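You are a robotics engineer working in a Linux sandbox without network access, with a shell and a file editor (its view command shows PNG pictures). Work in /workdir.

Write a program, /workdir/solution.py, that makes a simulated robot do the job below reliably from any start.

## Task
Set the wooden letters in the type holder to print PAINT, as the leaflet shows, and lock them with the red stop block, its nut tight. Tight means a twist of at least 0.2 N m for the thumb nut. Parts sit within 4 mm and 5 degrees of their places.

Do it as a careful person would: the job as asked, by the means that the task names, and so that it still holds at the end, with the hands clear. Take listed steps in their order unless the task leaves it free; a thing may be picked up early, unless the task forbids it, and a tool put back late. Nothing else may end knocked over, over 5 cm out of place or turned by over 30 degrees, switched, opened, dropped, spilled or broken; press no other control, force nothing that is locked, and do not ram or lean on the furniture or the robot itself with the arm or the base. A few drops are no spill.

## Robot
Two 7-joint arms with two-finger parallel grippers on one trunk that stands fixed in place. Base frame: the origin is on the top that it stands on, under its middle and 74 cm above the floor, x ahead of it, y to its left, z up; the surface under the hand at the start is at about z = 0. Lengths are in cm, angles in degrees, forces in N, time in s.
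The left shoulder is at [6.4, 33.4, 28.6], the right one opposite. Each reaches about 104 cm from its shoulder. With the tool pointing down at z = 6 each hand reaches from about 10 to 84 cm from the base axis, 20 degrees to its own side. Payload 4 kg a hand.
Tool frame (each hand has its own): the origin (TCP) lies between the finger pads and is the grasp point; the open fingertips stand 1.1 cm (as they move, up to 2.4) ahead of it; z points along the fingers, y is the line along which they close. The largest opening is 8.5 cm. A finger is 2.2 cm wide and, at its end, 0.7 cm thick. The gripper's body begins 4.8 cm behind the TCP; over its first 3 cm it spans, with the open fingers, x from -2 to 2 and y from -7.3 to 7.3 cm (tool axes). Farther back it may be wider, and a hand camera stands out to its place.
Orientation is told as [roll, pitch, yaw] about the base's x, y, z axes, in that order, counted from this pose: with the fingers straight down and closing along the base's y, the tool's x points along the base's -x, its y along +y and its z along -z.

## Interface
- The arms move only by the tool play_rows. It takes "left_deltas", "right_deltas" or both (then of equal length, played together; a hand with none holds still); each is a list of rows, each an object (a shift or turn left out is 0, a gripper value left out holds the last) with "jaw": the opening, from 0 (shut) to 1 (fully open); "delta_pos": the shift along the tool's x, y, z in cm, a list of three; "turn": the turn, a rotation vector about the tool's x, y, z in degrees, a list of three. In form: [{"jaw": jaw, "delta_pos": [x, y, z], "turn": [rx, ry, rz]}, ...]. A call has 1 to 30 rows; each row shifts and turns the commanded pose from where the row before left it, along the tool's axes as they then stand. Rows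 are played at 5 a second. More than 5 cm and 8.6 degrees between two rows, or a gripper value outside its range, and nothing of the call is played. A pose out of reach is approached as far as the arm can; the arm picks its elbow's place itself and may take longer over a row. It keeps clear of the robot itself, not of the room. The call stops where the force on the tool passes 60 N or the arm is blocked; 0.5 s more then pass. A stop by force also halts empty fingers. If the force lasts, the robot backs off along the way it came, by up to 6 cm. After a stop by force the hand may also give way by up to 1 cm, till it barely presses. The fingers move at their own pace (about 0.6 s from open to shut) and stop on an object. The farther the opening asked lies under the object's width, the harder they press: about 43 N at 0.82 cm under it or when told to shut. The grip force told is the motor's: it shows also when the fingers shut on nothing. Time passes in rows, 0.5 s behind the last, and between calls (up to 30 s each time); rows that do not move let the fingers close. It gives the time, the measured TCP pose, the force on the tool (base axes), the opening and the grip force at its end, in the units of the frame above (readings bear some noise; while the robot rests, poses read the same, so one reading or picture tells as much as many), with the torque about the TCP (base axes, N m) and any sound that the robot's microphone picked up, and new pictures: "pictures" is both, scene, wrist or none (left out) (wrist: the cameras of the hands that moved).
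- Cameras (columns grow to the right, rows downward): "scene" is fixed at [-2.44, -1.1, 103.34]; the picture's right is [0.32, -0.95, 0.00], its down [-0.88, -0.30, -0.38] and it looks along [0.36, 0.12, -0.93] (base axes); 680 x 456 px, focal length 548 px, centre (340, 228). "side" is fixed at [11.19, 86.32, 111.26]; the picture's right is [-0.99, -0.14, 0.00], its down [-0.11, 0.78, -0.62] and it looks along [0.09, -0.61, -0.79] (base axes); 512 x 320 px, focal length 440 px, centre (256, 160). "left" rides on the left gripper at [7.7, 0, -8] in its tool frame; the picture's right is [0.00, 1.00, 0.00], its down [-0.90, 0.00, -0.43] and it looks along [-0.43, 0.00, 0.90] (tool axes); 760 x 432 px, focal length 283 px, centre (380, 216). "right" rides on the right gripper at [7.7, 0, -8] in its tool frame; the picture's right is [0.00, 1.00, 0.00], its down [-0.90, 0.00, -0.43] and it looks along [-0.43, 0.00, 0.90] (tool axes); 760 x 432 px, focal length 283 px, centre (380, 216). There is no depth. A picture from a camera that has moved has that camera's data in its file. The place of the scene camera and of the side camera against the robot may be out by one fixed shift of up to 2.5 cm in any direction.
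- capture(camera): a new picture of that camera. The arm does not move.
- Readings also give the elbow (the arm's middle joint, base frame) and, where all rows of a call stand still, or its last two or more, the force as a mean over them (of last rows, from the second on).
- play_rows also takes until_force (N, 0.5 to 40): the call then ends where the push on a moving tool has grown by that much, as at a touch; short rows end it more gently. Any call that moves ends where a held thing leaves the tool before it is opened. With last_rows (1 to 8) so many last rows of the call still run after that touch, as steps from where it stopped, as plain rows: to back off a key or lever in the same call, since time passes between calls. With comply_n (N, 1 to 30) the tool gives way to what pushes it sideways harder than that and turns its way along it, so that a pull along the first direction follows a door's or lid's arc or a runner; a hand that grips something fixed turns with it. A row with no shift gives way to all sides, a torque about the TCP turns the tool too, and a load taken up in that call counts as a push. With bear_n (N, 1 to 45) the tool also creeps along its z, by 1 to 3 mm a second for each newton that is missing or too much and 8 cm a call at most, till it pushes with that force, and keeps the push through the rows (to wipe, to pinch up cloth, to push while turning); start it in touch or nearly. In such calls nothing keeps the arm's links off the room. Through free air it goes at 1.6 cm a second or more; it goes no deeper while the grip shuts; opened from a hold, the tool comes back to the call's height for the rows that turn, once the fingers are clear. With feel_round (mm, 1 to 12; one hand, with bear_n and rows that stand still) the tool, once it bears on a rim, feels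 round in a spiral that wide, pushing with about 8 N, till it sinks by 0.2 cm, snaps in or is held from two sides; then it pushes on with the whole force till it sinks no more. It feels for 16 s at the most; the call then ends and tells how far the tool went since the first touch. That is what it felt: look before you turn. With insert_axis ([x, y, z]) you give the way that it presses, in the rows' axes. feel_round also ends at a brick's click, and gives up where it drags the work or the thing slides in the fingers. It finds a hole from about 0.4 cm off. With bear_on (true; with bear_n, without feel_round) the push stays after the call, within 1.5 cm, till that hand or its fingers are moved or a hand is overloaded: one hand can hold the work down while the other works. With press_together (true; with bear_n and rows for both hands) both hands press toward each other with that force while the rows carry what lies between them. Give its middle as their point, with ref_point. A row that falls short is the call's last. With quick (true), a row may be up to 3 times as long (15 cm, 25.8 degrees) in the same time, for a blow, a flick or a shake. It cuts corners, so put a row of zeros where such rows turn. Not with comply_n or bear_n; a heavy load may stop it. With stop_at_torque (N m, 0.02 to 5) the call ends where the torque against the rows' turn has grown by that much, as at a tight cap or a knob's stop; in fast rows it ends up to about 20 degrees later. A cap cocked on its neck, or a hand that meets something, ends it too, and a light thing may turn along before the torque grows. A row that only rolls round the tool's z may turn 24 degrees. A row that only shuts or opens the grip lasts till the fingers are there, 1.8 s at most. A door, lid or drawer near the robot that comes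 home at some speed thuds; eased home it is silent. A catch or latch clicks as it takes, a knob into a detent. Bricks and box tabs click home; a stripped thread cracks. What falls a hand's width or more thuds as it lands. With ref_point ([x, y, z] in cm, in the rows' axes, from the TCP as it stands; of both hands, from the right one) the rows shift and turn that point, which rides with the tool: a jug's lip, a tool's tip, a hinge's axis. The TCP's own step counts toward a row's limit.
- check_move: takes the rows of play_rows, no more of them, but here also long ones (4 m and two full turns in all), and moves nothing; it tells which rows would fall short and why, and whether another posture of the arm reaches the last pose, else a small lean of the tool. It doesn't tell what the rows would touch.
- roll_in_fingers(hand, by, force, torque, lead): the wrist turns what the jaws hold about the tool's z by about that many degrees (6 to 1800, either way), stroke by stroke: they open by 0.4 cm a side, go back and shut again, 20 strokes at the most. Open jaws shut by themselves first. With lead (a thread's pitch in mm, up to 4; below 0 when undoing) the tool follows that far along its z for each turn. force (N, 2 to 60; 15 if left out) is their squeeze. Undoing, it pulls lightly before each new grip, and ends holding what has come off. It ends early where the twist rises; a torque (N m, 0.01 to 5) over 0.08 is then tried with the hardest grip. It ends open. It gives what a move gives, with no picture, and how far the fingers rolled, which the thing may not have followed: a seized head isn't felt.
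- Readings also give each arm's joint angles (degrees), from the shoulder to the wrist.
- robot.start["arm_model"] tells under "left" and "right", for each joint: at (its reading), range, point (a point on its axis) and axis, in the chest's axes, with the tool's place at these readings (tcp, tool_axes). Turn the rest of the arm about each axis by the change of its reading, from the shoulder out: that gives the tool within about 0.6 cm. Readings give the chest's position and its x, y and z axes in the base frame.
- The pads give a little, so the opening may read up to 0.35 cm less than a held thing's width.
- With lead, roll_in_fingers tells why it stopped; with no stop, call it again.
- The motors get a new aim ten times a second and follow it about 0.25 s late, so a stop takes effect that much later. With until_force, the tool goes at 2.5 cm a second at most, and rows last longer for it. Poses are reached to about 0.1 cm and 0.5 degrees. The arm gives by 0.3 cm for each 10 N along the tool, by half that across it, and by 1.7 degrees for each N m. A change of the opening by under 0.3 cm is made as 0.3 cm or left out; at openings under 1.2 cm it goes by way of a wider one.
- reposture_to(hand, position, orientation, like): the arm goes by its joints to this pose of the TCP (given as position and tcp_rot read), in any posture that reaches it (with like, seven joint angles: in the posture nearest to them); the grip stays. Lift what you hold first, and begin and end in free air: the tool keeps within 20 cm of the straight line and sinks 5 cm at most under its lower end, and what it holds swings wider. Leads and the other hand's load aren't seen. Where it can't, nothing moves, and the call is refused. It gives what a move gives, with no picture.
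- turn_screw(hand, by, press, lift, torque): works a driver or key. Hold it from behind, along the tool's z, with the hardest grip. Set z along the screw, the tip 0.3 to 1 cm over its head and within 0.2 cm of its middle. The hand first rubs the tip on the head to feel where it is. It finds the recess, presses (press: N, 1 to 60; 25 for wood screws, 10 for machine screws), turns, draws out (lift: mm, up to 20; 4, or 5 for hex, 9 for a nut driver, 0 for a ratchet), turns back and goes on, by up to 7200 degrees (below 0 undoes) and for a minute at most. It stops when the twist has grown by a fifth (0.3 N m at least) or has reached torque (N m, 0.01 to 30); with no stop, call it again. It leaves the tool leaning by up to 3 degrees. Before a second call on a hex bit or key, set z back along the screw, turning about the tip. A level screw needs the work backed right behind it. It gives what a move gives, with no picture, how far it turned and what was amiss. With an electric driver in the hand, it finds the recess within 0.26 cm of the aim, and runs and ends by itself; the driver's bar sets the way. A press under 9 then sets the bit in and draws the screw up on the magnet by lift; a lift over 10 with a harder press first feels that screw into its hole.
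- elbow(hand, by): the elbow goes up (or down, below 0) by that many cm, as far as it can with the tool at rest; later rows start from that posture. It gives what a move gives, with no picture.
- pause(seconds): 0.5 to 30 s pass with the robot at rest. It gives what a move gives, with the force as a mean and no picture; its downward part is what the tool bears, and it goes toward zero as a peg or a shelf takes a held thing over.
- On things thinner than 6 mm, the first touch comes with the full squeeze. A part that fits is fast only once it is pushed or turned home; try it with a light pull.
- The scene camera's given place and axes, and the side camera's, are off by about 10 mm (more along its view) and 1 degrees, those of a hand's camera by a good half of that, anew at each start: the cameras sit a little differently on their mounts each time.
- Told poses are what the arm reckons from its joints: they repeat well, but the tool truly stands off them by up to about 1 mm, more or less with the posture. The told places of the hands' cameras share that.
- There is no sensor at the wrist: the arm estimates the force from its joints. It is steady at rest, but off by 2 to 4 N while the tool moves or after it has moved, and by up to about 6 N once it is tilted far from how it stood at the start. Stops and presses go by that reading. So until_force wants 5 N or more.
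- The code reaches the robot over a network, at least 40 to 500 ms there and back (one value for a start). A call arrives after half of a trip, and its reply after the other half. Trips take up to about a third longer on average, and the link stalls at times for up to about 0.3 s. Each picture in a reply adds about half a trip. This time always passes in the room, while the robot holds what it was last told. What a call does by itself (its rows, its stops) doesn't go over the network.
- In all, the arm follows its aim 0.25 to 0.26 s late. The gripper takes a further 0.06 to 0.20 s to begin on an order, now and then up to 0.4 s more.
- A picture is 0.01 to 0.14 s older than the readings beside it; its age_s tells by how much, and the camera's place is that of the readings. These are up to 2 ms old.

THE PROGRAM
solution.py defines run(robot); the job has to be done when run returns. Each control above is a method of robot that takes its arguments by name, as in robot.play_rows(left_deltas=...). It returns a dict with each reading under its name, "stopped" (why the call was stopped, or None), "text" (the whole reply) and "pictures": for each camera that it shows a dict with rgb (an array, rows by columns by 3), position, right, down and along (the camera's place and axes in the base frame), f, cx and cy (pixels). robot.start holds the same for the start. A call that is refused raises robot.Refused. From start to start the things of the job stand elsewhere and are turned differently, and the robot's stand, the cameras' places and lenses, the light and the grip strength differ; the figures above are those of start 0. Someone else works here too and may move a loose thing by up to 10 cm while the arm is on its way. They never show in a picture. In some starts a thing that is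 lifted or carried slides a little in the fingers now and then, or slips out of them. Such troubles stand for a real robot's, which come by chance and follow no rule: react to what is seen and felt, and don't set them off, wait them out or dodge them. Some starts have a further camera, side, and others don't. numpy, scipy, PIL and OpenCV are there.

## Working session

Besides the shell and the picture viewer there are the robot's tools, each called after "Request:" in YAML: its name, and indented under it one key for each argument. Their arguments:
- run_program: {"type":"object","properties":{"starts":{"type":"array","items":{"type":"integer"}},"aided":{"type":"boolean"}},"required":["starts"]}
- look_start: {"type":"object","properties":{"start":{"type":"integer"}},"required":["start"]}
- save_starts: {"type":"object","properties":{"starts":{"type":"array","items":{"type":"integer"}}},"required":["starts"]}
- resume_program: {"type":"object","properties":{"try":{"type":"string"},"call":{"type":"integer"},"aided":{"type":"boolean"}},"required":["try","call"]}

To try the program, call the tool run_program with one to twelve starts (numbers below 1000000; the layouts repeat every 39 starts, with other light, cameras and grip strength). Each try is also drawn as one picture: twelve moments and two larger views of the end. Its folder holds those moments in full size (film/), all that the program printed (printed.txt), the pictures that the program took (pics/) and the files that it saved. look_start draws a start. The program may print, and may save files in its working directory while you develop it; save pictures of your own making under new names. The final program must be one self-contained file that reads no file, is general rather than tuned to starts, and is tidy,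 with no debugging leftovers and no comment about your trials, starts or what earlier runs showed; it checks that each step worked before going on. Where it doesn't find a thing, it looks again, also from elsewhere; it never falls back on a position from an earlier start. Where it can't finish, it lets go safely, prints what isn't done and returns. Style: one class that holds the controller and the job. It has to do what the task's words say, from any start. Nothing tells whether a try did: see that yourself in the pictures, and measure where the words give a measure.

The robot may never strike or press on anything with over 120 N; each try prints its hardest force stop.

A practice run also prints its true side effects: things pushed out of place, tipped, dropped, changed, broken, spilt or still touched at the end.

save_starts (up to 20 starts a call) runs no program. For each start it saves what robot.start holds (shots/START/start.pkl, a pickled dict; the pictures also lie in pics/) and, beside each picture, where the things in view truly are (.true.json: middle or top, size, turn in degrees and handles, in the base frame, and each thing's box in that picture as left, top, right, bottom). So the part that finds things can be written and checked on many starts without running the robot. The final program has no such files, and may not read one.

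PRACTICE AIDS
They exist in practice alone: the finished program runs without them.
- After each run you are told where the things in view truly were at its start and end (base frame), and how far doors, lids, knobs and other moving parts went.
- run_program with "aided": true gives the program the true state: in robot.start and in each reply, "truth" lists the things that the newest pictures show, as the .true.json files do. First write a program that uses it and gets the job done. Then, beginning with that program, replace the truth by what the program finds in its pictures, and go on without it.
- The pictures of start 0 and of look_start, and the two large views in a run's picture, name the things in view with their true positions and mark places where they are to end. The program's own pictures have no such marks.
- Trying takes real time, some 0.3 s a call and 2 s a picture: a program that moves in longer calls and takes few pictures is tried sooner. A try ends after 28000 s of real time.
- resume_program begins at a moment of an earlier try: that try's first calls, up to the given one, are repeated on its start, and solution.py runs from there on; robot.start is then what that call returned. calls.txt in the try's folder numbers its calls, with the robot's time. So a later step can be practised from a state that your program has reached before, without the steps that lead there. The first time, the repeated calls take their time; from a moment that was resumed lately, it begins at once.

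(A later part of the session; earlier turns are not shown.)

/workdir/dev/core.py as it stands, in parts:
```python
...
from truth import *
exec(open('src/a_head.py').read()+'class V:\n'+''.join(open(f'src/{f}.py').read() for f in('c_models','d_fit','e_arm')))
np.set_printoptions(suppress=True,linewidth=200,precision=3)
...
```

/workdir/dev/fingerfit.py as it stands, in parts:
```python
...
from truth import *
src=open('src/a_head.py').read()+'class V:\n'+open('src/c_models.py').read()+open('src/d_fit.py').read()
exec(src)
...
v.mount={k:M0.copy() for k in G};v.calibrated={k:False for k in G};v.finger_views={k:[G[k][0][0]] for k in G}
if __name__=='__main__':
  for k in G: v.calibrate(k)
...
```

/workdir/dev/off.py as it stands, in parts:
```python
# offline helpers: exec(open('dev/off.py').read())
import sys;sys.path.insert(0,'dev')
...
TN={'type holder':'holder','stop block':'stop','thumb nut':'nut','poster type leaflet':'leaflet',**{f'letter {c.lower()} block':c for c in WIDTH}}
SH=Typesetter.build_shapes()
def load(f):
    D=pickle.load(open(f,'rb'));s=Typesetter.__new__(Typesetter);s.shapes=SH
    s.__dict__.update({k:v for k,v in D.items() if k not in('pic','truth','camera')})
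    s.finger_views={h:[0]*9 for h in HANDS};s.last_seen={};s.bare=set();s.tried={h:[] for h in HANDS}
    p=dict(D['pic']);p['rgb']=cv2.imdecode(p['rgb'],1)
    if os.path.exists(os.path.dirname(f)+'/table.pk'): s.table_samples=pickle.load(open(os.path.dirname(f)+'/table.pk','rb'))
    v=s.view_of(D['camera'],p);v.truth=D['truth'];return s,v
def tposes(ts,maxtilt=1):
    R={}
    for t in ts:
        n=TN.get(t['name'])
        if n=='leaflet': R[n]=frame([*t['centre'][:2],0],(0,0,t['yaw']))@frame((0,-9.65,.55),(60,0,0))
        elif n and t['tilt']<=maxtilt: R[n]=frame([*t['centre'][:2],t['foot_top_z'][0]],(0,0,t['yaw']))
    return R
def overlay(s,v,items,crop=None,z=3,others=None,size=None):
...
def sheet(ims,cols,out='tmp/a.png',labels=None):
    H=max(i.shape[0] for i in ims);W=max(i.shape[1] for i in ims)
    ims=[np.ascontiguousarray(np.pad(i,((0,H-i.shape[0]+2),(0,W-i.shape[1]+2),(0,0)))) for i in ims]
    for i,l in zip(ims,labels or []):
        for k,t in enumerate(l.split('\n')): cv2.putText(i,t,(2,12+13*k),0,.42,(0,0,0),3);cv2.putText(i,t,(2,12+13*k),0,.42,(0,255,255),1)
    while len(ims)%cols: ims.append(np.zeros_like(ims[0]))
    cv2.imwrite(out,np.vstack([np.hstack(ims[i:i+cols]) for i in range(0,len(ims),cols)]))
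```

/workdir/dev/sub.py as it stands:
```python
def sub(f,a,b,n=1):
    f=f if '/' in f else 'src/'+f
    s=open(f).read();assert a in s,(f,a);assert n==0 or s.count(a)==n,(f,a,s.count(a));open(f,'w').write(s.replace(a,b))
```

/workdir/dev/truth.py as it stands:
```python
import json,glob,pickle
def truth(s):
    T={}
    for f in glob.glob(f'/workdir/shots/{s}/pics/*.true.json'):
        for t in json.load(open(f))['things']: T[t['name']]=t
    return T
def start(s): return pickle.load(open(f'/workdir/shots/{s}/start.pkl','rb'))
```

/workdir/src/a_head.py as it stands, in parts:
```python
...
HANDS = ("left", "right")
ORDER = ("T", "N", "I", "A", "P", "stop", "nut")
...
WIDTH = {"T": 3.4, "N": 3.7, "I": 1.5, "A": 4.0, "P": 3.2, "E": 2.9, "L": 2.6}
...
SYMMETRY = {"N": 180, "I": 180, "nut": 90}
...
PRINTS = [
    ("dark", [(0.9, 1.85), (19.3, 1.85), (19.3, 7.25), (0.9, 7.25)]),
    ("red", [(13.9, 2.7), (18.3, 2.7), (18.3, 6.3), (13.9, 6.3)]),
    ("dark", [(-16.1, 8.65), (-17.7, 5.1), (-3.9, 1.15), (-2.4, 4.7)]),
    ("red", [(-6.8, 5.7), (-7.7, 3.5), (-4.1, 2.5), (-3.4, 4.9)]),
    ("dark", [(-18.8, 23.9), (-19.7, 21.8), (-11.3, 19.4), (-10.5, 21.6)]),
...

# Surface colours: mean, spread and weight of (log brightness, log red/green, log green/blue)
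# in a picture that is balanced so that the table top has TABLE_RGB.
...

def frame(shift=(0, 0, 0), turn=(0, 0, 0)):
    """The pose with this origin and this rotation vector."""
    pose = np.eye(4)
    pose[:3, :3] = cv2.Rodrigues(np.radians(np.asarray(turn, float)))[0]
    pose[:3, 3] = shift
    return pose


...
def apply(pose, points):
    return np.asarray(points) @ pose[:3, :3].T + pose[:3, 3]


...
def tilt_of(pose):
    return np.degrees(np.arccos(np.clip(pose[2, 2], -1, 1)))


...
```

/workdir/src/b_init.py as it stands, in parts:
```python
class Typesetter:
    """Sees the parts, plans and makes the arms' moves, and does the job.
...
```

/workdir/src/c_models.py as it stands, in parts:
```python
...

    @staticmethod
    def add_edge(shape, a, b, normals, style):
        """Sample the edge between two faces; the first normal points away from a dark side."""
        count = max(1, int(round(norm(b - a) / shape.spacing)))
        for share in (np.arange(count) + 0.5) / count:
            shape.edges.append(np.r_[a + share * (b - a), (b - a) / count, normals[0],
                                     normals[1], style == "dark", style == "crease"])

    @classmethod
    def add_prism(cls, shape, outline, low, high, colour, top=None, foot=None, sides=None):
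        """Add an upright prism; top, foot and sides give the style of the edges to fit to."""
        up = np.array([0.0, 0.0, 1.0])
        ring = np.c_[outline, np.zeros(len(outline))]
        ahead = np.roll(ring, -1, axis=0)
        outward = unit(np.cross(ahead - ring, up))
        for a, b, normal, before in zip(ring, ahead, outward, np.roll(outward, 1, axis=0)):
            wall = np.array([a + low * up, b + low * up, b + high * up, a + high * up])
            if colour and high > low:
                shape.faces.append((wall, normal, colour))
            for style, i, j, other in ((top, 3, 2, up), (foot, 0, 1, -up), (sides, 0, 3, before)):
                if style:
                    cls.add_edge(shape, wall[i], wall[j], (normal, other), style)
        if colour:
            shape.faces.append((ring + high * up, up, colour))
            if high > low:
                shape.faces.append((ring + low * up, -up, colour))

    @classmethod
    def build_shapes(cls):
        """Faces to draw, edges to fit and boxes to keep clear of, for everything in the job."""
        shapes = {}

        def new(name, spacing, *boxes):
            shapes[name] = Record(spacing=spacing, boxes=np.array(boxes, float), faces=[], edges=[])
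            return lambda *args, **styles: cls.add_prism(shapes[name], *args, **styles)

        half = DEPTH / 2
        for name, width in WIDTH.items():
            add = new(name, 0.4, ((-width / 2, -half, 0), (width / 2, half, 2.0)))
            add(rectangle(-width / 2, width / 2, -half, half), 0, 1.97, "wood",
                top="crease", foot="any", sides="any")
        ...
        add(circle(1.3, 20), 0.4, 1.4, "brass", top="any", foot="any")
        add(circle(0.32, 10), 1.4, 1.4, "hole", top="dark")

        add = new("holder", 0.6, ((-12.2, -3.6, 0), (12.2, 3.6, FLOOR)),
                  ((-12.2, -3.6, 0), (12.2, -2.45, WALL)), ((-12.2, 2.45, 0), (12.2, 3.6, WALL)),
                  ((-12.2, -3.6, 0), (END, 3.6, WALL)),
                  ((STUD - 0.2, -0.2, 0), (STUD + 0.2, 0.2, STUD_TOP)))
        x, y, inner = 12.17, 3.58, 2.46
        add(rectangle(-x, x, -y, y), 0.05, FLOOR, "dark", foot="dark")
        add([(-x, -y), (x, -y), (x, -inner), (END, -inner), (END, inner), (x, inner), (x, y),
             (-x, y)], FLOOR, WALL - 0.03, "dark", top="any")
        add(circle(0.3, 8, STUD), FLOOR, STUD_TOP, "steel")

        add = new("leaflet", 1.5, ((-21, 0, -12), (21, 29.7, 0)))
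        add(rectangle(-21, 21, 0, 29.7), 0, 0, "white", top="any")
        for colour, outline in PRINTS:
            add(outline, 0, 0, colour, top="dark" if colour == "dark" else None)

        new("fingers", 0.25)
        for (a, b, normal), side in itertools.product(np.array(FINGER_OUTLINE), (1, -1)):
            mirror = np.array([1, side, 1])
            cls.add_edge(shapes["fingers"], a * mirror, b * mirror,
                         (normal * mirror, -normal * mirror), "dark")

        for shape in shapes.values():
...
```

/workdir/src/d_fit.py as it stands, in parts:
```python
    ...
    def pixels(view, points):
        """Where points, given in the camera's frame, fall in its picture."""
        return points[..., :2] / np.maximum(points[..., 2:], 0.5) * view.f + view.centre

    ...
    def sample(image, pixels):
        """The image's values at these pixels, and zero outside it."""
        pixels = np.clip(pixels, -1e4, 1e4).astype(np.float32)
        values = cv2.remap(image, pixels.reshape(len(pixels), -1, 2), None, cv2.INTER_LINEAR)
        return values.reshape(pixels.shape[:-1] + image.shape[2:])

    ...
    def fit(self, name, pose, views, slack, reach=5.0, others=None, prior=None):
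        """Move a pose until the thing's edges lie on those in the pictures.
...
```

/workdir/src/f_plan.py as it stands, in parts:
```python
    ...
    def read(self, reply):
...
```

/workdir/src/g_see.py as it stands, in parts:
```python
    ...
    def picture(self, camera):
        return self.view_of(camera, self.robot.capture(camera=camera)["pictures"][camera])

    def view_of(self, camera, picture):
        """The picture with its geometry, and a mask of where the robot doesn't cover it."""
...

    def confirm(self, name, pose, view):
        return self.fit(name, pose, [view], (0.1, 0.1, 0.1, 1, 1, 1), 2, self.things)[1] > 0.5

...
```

```bash
cd /workdir && python - <<'E'
exec(open('dev/sub.py').read())
s=open('src/a_head.py').read()
a=s.index('# Surface colours');b=s.index('def frame')
s=s[:a]+'''# Surface colours as mixtures: weight, mean and spread of (log red, log red/green, log green/blue)
# in a picture that is balanced so that the table top has TABLE_RGB.
TABLE_RGB = np.array([180.0, 145.0, 98.0])
BLURRED_GLYPH = (0.25, (4.68, .25, .33), (.16, .04, .06))
COLOURS = {
    "table": [(6, (5.24, .2, .37), (.13, .02, .03)), (1, (4.95, .22, .39), (.22, .025, .035))],
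    "board": [(2, (4.9, .35, .41), (.14, .022, .03)), (.4, (4.55, .38, .44), (.22, .03, .04))],
    "wood": [(1, (5.1, .3, .48), (.18, .03, .05)), (1, (4.7, .36, .57), (.25, .04, .06)),
             BLURRED_GLYPH],
    "dark": [(1, (4.28, .18, .17), (.22, .045, .06)), (.4, (3.85, .33, .38), (.3, .07, .11)),
             BLURRED_GLYPH],
    "grey": [(1, (4.33, .04, .08), (.22, .03, .03)), (.5, (3.9, .06, .11), (.4, .06, .08))],
    "red": [(1, (5.1, .95, .21), (.18, .17, .07)), (.5, (4.6, 1.1, .37), (.3, .2, .1))],
    "brass": [(1, (4.95, .36, 1.05), (.3, .08, .17)), (.4, (5.45, .16, .65), (.12, .08, .15))],
    "white": [(1, (5.35, .08, .12), (.2, .035, .04))],
}

# How things are looked for: their names, the colours that give them away and over how many cm
# these are pooled, the pixels per cm of the search and how far it goes from such a patch.
SEARCHES = (
    Record(names=("leaflet",), colours=("red",), pool=1.0, scale=2, reach=3),
    Record(names=("holder",), colours=("grey",), pool=2.5, scale=3, reach=12),
    Record(names=("stop",), colours=("red",), pool=1.2, scale=5, reach=2.5),
    Record(names=("nut",), colours=("brass",), pool=0.8, scale=7, reach=1),
    Record(names=tuple(WIDTH), colours=("dark", "wood"), pool=0.9, scale=6, reach=2),
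)


'''+s[b:]
open('src/a_head.py','w').write(s)
sub('c_models.py','FLOOR, "dark", foot="dark")','FLOOR, "grey", foot="dark")')
sub('c_models.py','WALL - 0.03, "dark", top','WALL - 0.03, "grey", top')
sub('c_models.py','"steel"','"white"')
sub('c_models.py','top="dark" if colour == "dark" else None','top="dark" if colour == "print" else None')
sub('a_head.py','    ("dark", [(','    ("print", [(',0)
s=open('src/g_see.py').read()
a=s.index('    def confirm')
s=s[:a]+'''    @staticmethod
    def tones(rgb):
        red, green, blue = np.moveaxis(np.log(rgb + 8, dtype=np.float32), -1, 0)
        return red, red - green, green - blue

    def table_colour(self, view):
        """How the camera sees the table top: the commonest yellowish tone in its wide views."""
        samples = self.table_samples.setdefault(view.camera, [])
        if not samples or (len(samples) < 6 and view.carrier[2, 3] > 25):
            samples.append(cv2.blur(view.rgb, (5, 5))[::6, ::6].reshape(-1, 3))
        rgb = np.vstack(samples)
        red, warm, yellow = self.tones(rgb)
        likely = (red > 4.5) & (yellow > 0.2) & (warm > 0) & (warm < 0.82 * yellow)
        counts = np.histogram2d(warm[likely], yellow[likely], 70, [(0, 0.7)] * 2)[0]
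        peak = np.unravel_index(ndimage.gaussian_filter(counts, 1.5).argmax(), counts.shape)
        off = np.hypot(warm - (peak[0] + 0.5) / 100, yellow - (peak[1] + 0.5) / 100)
        return np.percentile(rgb[off < off.min() + 0.04], 60, axis=0)

    def classify(self, view):
        """For each surface colour, how likely it is that each pixel shows it."""
        balance = (TABLE_RGB / self.table_colour(view)).astype(np.float32)
        tones = self.tones(cv2.GaussianBlur(view.rgb, (0, 0), 0.7) * balance)
        odds = {colour: sum(float(weight / np.prod(spread)) * np.exp(
                    -sum(((tone - m) / s) ** 2 for tone, m, s in zip(tones, mean, spread)) / 2)
                    for weight, mean, spread in mixture)
                for colour, mixture in COLOURS.items()}
        total = sum(odds.values()) + 5
        shows = {colour: odds[colour] / total for colour in odds}
        shows["print"] = shows["dark"] + shows["grey"] + shows["wood"]
        return shows

    def draw(self, things, eye, to_pixels, size):
        """For each colour, a mask of where the eye sees it on the things."""
        colours, labels = [None], np.zeros(size, np.uint8)
        for name, pose in things.items():
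            shape, local = self.shapes[name], (eye - pose[:3, 3]) @ pose[:3, :3]
            corners = np.int32(np.clip(to_pixels(apply(pose, shape.corners)), -4e3, 4e3) * 8)
            facing = ((local - shape.corners[shape.first[:-1]]) * shape.normals).sum(axis=1) > 0
            for i in np.flatnonzero(facing)[::1 if local[2] > shape.middle[2] * 2 else -1]:
                colour = shape.faces[i][2]
                colours += [colour] * (colour not in colours)
                cv2.fillPoly(labels, [corners[shape.first[i]:shape.first[i + 1]]],
                             colours.index(colour), cv2.LINE_8, 3)
        return {colour: np.float32(labels == i) for i, colour in enumerate(colours) if i}

    def draw_in(self, view, things):
        eye = self.eye(view)
        return self.draw(things, eye[:3, 3], lambda at: self.pixels(view, apply(inv(eye), at)),
                         view.clear.shape)

    def lies(self, name):
        """The ways in which a thing can lie, upright first, with a point that marks it out."""
        if name == "leaflet":
            return [(frame((0, 0, 0.55), (60, 0, 0)), (*np.mean(outline, axis=0), 0))
                    for colour, outline in PRINTS[:4] if colour == "red"]
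        shape, result = self.shapes[name], []
        for turn in ((0, 0, 0), (0, 90, 0), (0, 180, 0), (0, -90, 0), (90, 0, 0), (-90, 0, 0)):
            pose = frame(turn=turn)
            pose[2, 3] = -apply(pose, shape.corners)[:, 2].min() + 0.3 * (name != "holder")
            result.append((pose, shape.middle))
        return result[:{"holder": 1, "E": 1, "L": 1, "nut": 3}.get(name, 6)]

    def guesses(self, view, search, seed, lies):
        """Match the things, lying in these ways and turned every way, to the colours at a seed."""
        eye, scale = self.eye(view), search.scale
        reach = int(search.reach * scale)
        half = int(scale * (0.6 * self.shapes[search.names[0]].size.max() + 2))

        def to_pixels(points):
            rays = points - eye[:3, 3]
            level = eye[:2, 3] + rays[:, :2] * (seed[2] - eye[2, 3]) / np.minimum(rays[:, 2:], -1)
            return (level - seed[:2]) * scale + half

        steps = np.arange(-half - reach, half + reach + 1) / scale
        at = self.pixels(view, apply(inv(eye), seed + np.dstack(np.meshgrid(steps, steps, 0))))
        known = self.sample(view.unexplained, at)
        evidence = {colour: (2 * self.sample(shows, at) - 1) * known
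                    for colour, shows in view.shows.items()}
        for name, (lie, mark) in lies:
            results = []
            height = apply(lie, mark)[2]
            foot = eye[:3, 3] + (seed - eye[:3, 3]) * (eye[2, 3] - height) / (eye[2, 3] - seed[2])
            for yaw in range(0, 360 if tilt_of(lie) > 1 else SYMMETRY.get(name, 360),
                             6 if scale < 4 else 10):
                pose = frame(turn=(0, 0, yaw)) @ lie
                pose[:2, 3] += (foot - apply(pose, mark))[:2]
                masks = self.draw(self.with_load(name, pose), eye[:3, 3], to_pixels,
                                  (2 * half + 1,) * 2)
                scores = np.zeros((2 * reach + 1,) * 2)
                for colour in masks.keys() & evidence.keys():
                    scores += cv2.matchTemplate(evidence[colour], masks[colour], cv2.TM_CCORR)
                _, score, _, shift = cv2.minMaxLoc(scores)
                pose[:2, 3] += (np.array(shift) - reach) / scale
                results.append(Record(name=name, pose=pose, score=score / scale ** 2))
            yield max(results, key=lambda guess: guess.score)

    def with_load(self, name, pose):
        seated = self.seated.items() if name == "holder" else ()
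        return {name: pose, **{part: pose @ place for part, place in seated}}

    def seeds(self, view, search):
        """Points over the table where the colours of the search gather, the strongest first."""
        eye = self.eye(view)
        points = np.dstack(np.meshgrid(np.arange(-10, 105, 0.25), np.arange(-80, 95, 0.25), 1.5))
        at = self.pixels(view, apply(inv(eye), points))
        shows = self.sample(sum(view.shows[c] for c in search.colours) * view.unexplained, at)
        shows *= norm(points[..., :2] - eye[:2, 3], axis=2) < 2 * eye[2, 3]
        pooled = cv2.GaussianBlur(shows, (0, 0), 4 * search.pool)
        peaks = (pooled > 0.28) & (pooled == ndimage.maximum_filter(pooled, int(14 * search.pool)))
        return points[peaks][np.argsort(-pooled[peaks])][:6 + 2 * len(search.names)]

    def judge(self, name, pose, view, others):
        """Refine a guess by the edges, and tell how well edges and colours then bear it out."""
        eye = self.eye(view)
        resolution = view.f / norm(pose[:3, 3] - eye[:3, 3])
        slack = (1, 1, 0.4, 4, 4, 6) if name in ORDER + tuple(WIDTH) else (2, 2, 0.1, 0.3, 0.3, 4)
        if view.camera not in HANDS:
            slack = np.maximum(slack, (0, 0, 2, 1, 1, 0))
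        reach = np.clip(resolution * self.shapes[name].size.max() / 14, 3, 12)
        pose, edges = self.fit(name, pose, [view], slack, reach,
                               {**others, **self.with_load(name, pose)})
        masks = self.draw_in(view, self.with_load(name, pose))
        area = support = 1e-3
        for colour in masks.keys() & view.shows.keys():
            seen = masks[colour] * view.unexplained
            area, support = area + seen.sum(), support + (seen * view.shows[colour]).sum()
        outline = self.pixels(view, apply(inv(eye) @ pose, self.shapes[name].edges[:, :3]))
        return Record(name=name, pose=pose, edges=edges, colours=support / area,
                      seen=self.sample(view.unexplained, outline).mean(),
                      score=(2 * support - area) * (edges + 0.5))

    def sightings(self, view, search):
        """What is likely to be at each seed of the search."""
        names = [name for name in search.names if name not in {**self.seated, **self.held}]
        lies = [(name, lie) for name in names for lie in self.lies(name)]
        others = self.with_load("holder", self.things["holder"]) if "holder" in self.things else {}
        for seed in self.seeds(view, search) if names else ():
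            at = self.pixels(view, apply(inv(self.eye(view)), [seed]))
            if self.sample(view.unexplained, at)[0] < 0.5:
                continue
            guesses = sorted(self.guesses(view, search, seed, lies), key=lambda g: -g.score)
            guesses = [guess for guess in guesses[:5] if guess.score > max(1, 0.7 * guesses[0].score)]
            if names == ["holder"]:
                guesses += [Record(name="holder", pose=guess.pose @ frame(turn=(0, 0, 180)))
                            for guess in guesses]
            results = [self.judge(guess.name, guess.pose, view, others) for guess in guesses]
            if results:
                best = max(results, key=lambda result: result.score)
                best.rivals = results  #DEV
                yield best

    def spot(self, view):
        """Note the poses of the things that the picture shows, and give their names."""
        view.shows, view.unexplained = self.classify(view), view.clear.copy()

        def explain(things):
            for mask in self.draw_in(view, things).values():
                view.unexplained *= 1 - mask

        explain({name: self.tool[self.hand] @ pose for name, pose in self.held.items()})
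        found = {}
        view.log = []  #DEV
        for search in SEARCHES:
            for sighting in self.sightings(view, search):
                name = sighting.name
                view.log.append(sighting)  #DEV
                if sighting.edges > 0.55 and sighting.colours > 0.55 and (
                        sighting.seen > (0.75 if search.scale > 4 else 0.4)) and (
                        name not in found or sighting.score > found[name].score):
                    found[name] = sighting
                    self.things.update(self.with_load(name, sighting.pose))
                    if name != "holder":
                        explain({name: sighting.pose})
                    if len(search.names) == 1:
                        break
            if search.names == ("leaflet",) and "leaflet" in self.things:
                explain({"leaflet": self.things["leaflet"]})
            if search.names == ("holder",):
                explain({name: self.things[name] for name in self.seated})
        return list(found)

'''+s[a:]
open('src/g_see.py','w').write(s)
E
cat > dev/det.py <<'E'
exec(open('dev/off.py').read())
def starts(S):
    for k in S:
        d=start(k);s=Typesetter(Record(start=d));T=list(truth(k).values())
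        for c in sorted(d['pictures'],key=lambda c:c in HANDS):
            v=s.view_of(c,d['pictures'][c]);v.truth=T;yield f'{k}{c}',s,v
def runs(fs):
    for f in fs:
        s,v=load(f);d=os.path.dirname(f)
        if not s.table_samples:
            for g in sorted(glob.glob(d+'/v*'))[:9]: s2,v2=load(g);s2.table_samples=s.table_samples;s2.table_colour(v2)
            pickle.dump(s.table_samples,open(d+'/table.pk','wb'))
        yield f[5:-4].replace('_start','s'),s,v
def check(s,v,r):
    T={TN[t['name']]:t for t in v.truth if t['name'] in TN};t=T.get(r.name)
    if not t: return 'unk' if r.name=='leaflet' else 'FALSE'
    tol=(.8 if r.name!='leaflet' else 1.5) if v.camera in HANDS else 8
    c=apply(r.pose,SH[r.name].middle) if r.name!='leaflet' else r.pose[:3,3]+9.65*np.cross((0,0,1),r.pose[:3,0])
    if norm(c[:2]-t['centre'][:2])>tol: return 'FALSE'
    if r.name!='leaflet' and abs(tilt_of(r.pose)-t['tilt'])>25: return 'LIE'
    y=np.degrees(np.arctan2(r.pose[1,0],r.pose[0,0]))-t['yaw'];m=SYMMETRY.get(r.name,360)
    if r.name!='nut' and t['tilt']<30 and abs((y+m/2)%m-m/2)>12: return 'YAW'
    return 'ok'
def job(a):
    out=[]
    for tag,s,v in (starts([a]) if isinstance(a,int) else runs([a])):
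        t0=time.process_time();found=s.spot(v);dt=time.process_time()-t0;good=set()
        for r in v.log:
            acc=r.name in found and getattr(r,'taken',s.things[r.name] is r.pose);c=check(s,v,r)
            if acc and c=='ok': good.add(r.name)
            out.append(dict(tag=tag,hand=v.camera in HANDS,name=r.name,acc=acc,c=c,e=r.edges,col=r.colours,seen=r.seen,dt=dt,tilt=tilt_of(r.pose),im=overlay(s,v,[(r.name,r.pose)],10,others={},size=150) if acc!=(c in('ok','unk')) else None))
        for t in v.truth:
            n=TN.get(t['name'])
            if n and n not in good and n not in s.seated and n not in s.held:
                P=tposes([t],180)[n];at=s.pixels(v,apply(inv(s.eye(v))@P,SH[n].edges[:,:3]));vis=s.sample(v.clear,at).mean();e=s.eye(v)[:3,3]
                if vis>.95 and norm(P[:2,3]-e[:2])<1.4*e[2]: out.append(dict(tag=tag,hand=v.camera in HANDS,name=n,acc=False,c='MISS',e=0,col=0,seen=vis,dt=dt,tilt=t['tilt'],im=overlay(s,v,[(n,P)],10,others={},size=150)))
    return out
if __name__=='__main__':
    import multiprocessing as mp,collections
    A=[]
    for a in sys.argv[1:]: A+=list(eval(a)) if a[0] in 'r[' and a[:4]!='runs' else sorted(glob.glob(a))
    with mp.Pool(2) as p: R=sum(p.map(job,A,1),[])
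    pickle.dump(R,open('tmp/det.pkl','wb'))
    for h in (1,0): print('hand' if h else 'fixed',dict(collections.Counter((r['c'],int(r['acc'])) for r in R if r['hand']==h)))
    print('dt',np.mean([r['dt'] for r in R]))
    B=[r for r in R if r['im'] is not None and (r['acc'] or r['c']=='MISS')];B.sort(key=lambda r:(not r['hand'],not r['acc']));B=B[:60]
    for r in B:
        if r['c']=='MISS':
            m=[x for x in R if x['tag']==r['tag'] and x['name']==r['name'] and x['c']=='ok']
            if m: r.update(e=m[0]['e'],col=m[0]['col'],seen=m[0]['seen'])
    if B: sheet([r['im'] for r in B],10,labels=[f"{r['tag']}\n{r['name']} {r['c']} t{r['tilt']:.0f}\n\n\n\n\n\n\n\n\ne{r['e']:.2f} c{r['col']:.2f} s{r['seen']:.2f}" for r in B])
E
export OMP_NUM_THREADS=1 OPENBLAS_NUM_THREADS=1; time python dev/det.py 'range(12)'
```

```text
Still running in the background as job /tmp/bash_jobs.1000/fe7250f01075 (pid 2495).
```

View /workdir/tmp/a.png

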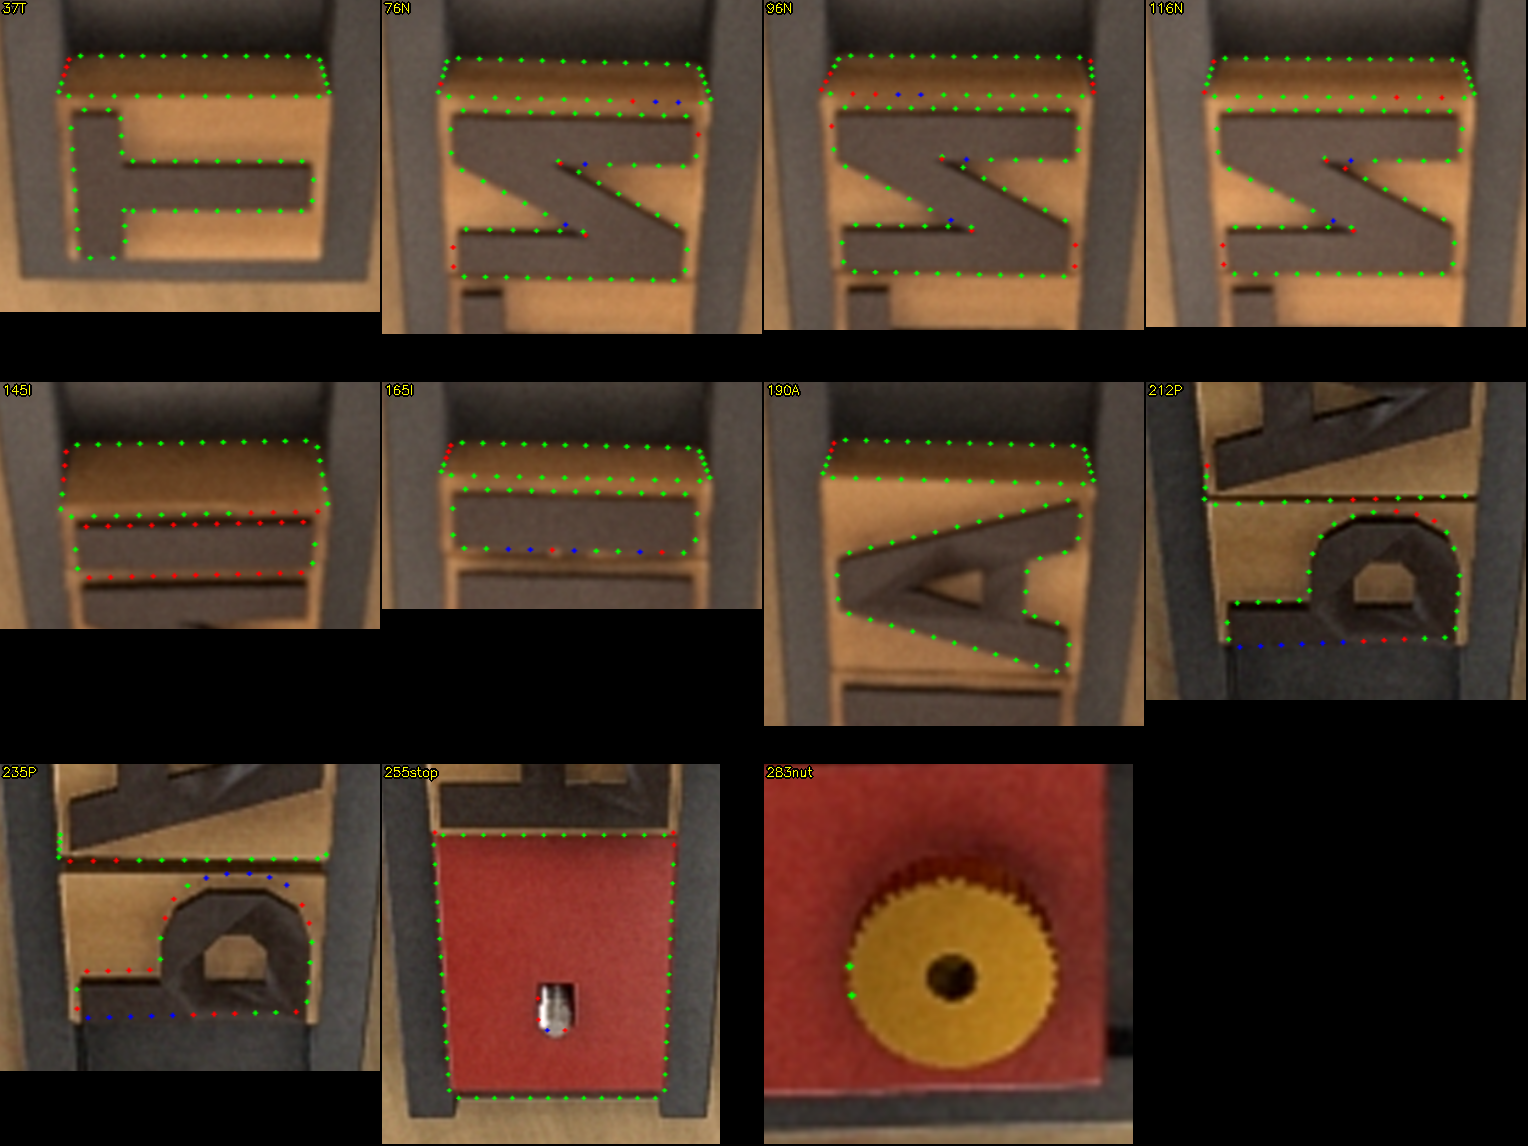

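```bash
cd /workdir; cat /tmp/bash_jobs.1000/fe7250f01075/stdout | tail -60; cat /tmp/bash_jobs.1000/fe7250f01075/stderr | tail; wc -l src/*
```

```text
hand {('FALSE', 0): 67, ('ok', 1): 90, ('ok', 0): 17, ('YAW', 1): 2, ('LIE', 1): 10, ('MISS', 0): 17, ('LIE', 0): 2}
fixed {('ok', 1): 70, ('LIE', 1): 38, ('FALSE', 1): 30, ('FALSE', 0): 146, ('MISS', 0): 157, ('YAW', 1): 5, ('LIE', 0): 9, ('YAW', 0): 4, ('ok', 0): 11}
dt 25.39131751764741

real	9m48.936s
user	19m11.242s
sys	0m2.543s
  146 src/a_head.py
   36 src/b_init.py
   88 src/c_models.py
  126 src/d_fit.py
  115 src/e_arm.py
  151 src/f_plan.py
  231 src/g_see.py
  362 src/h_job.py
 1255 total
```

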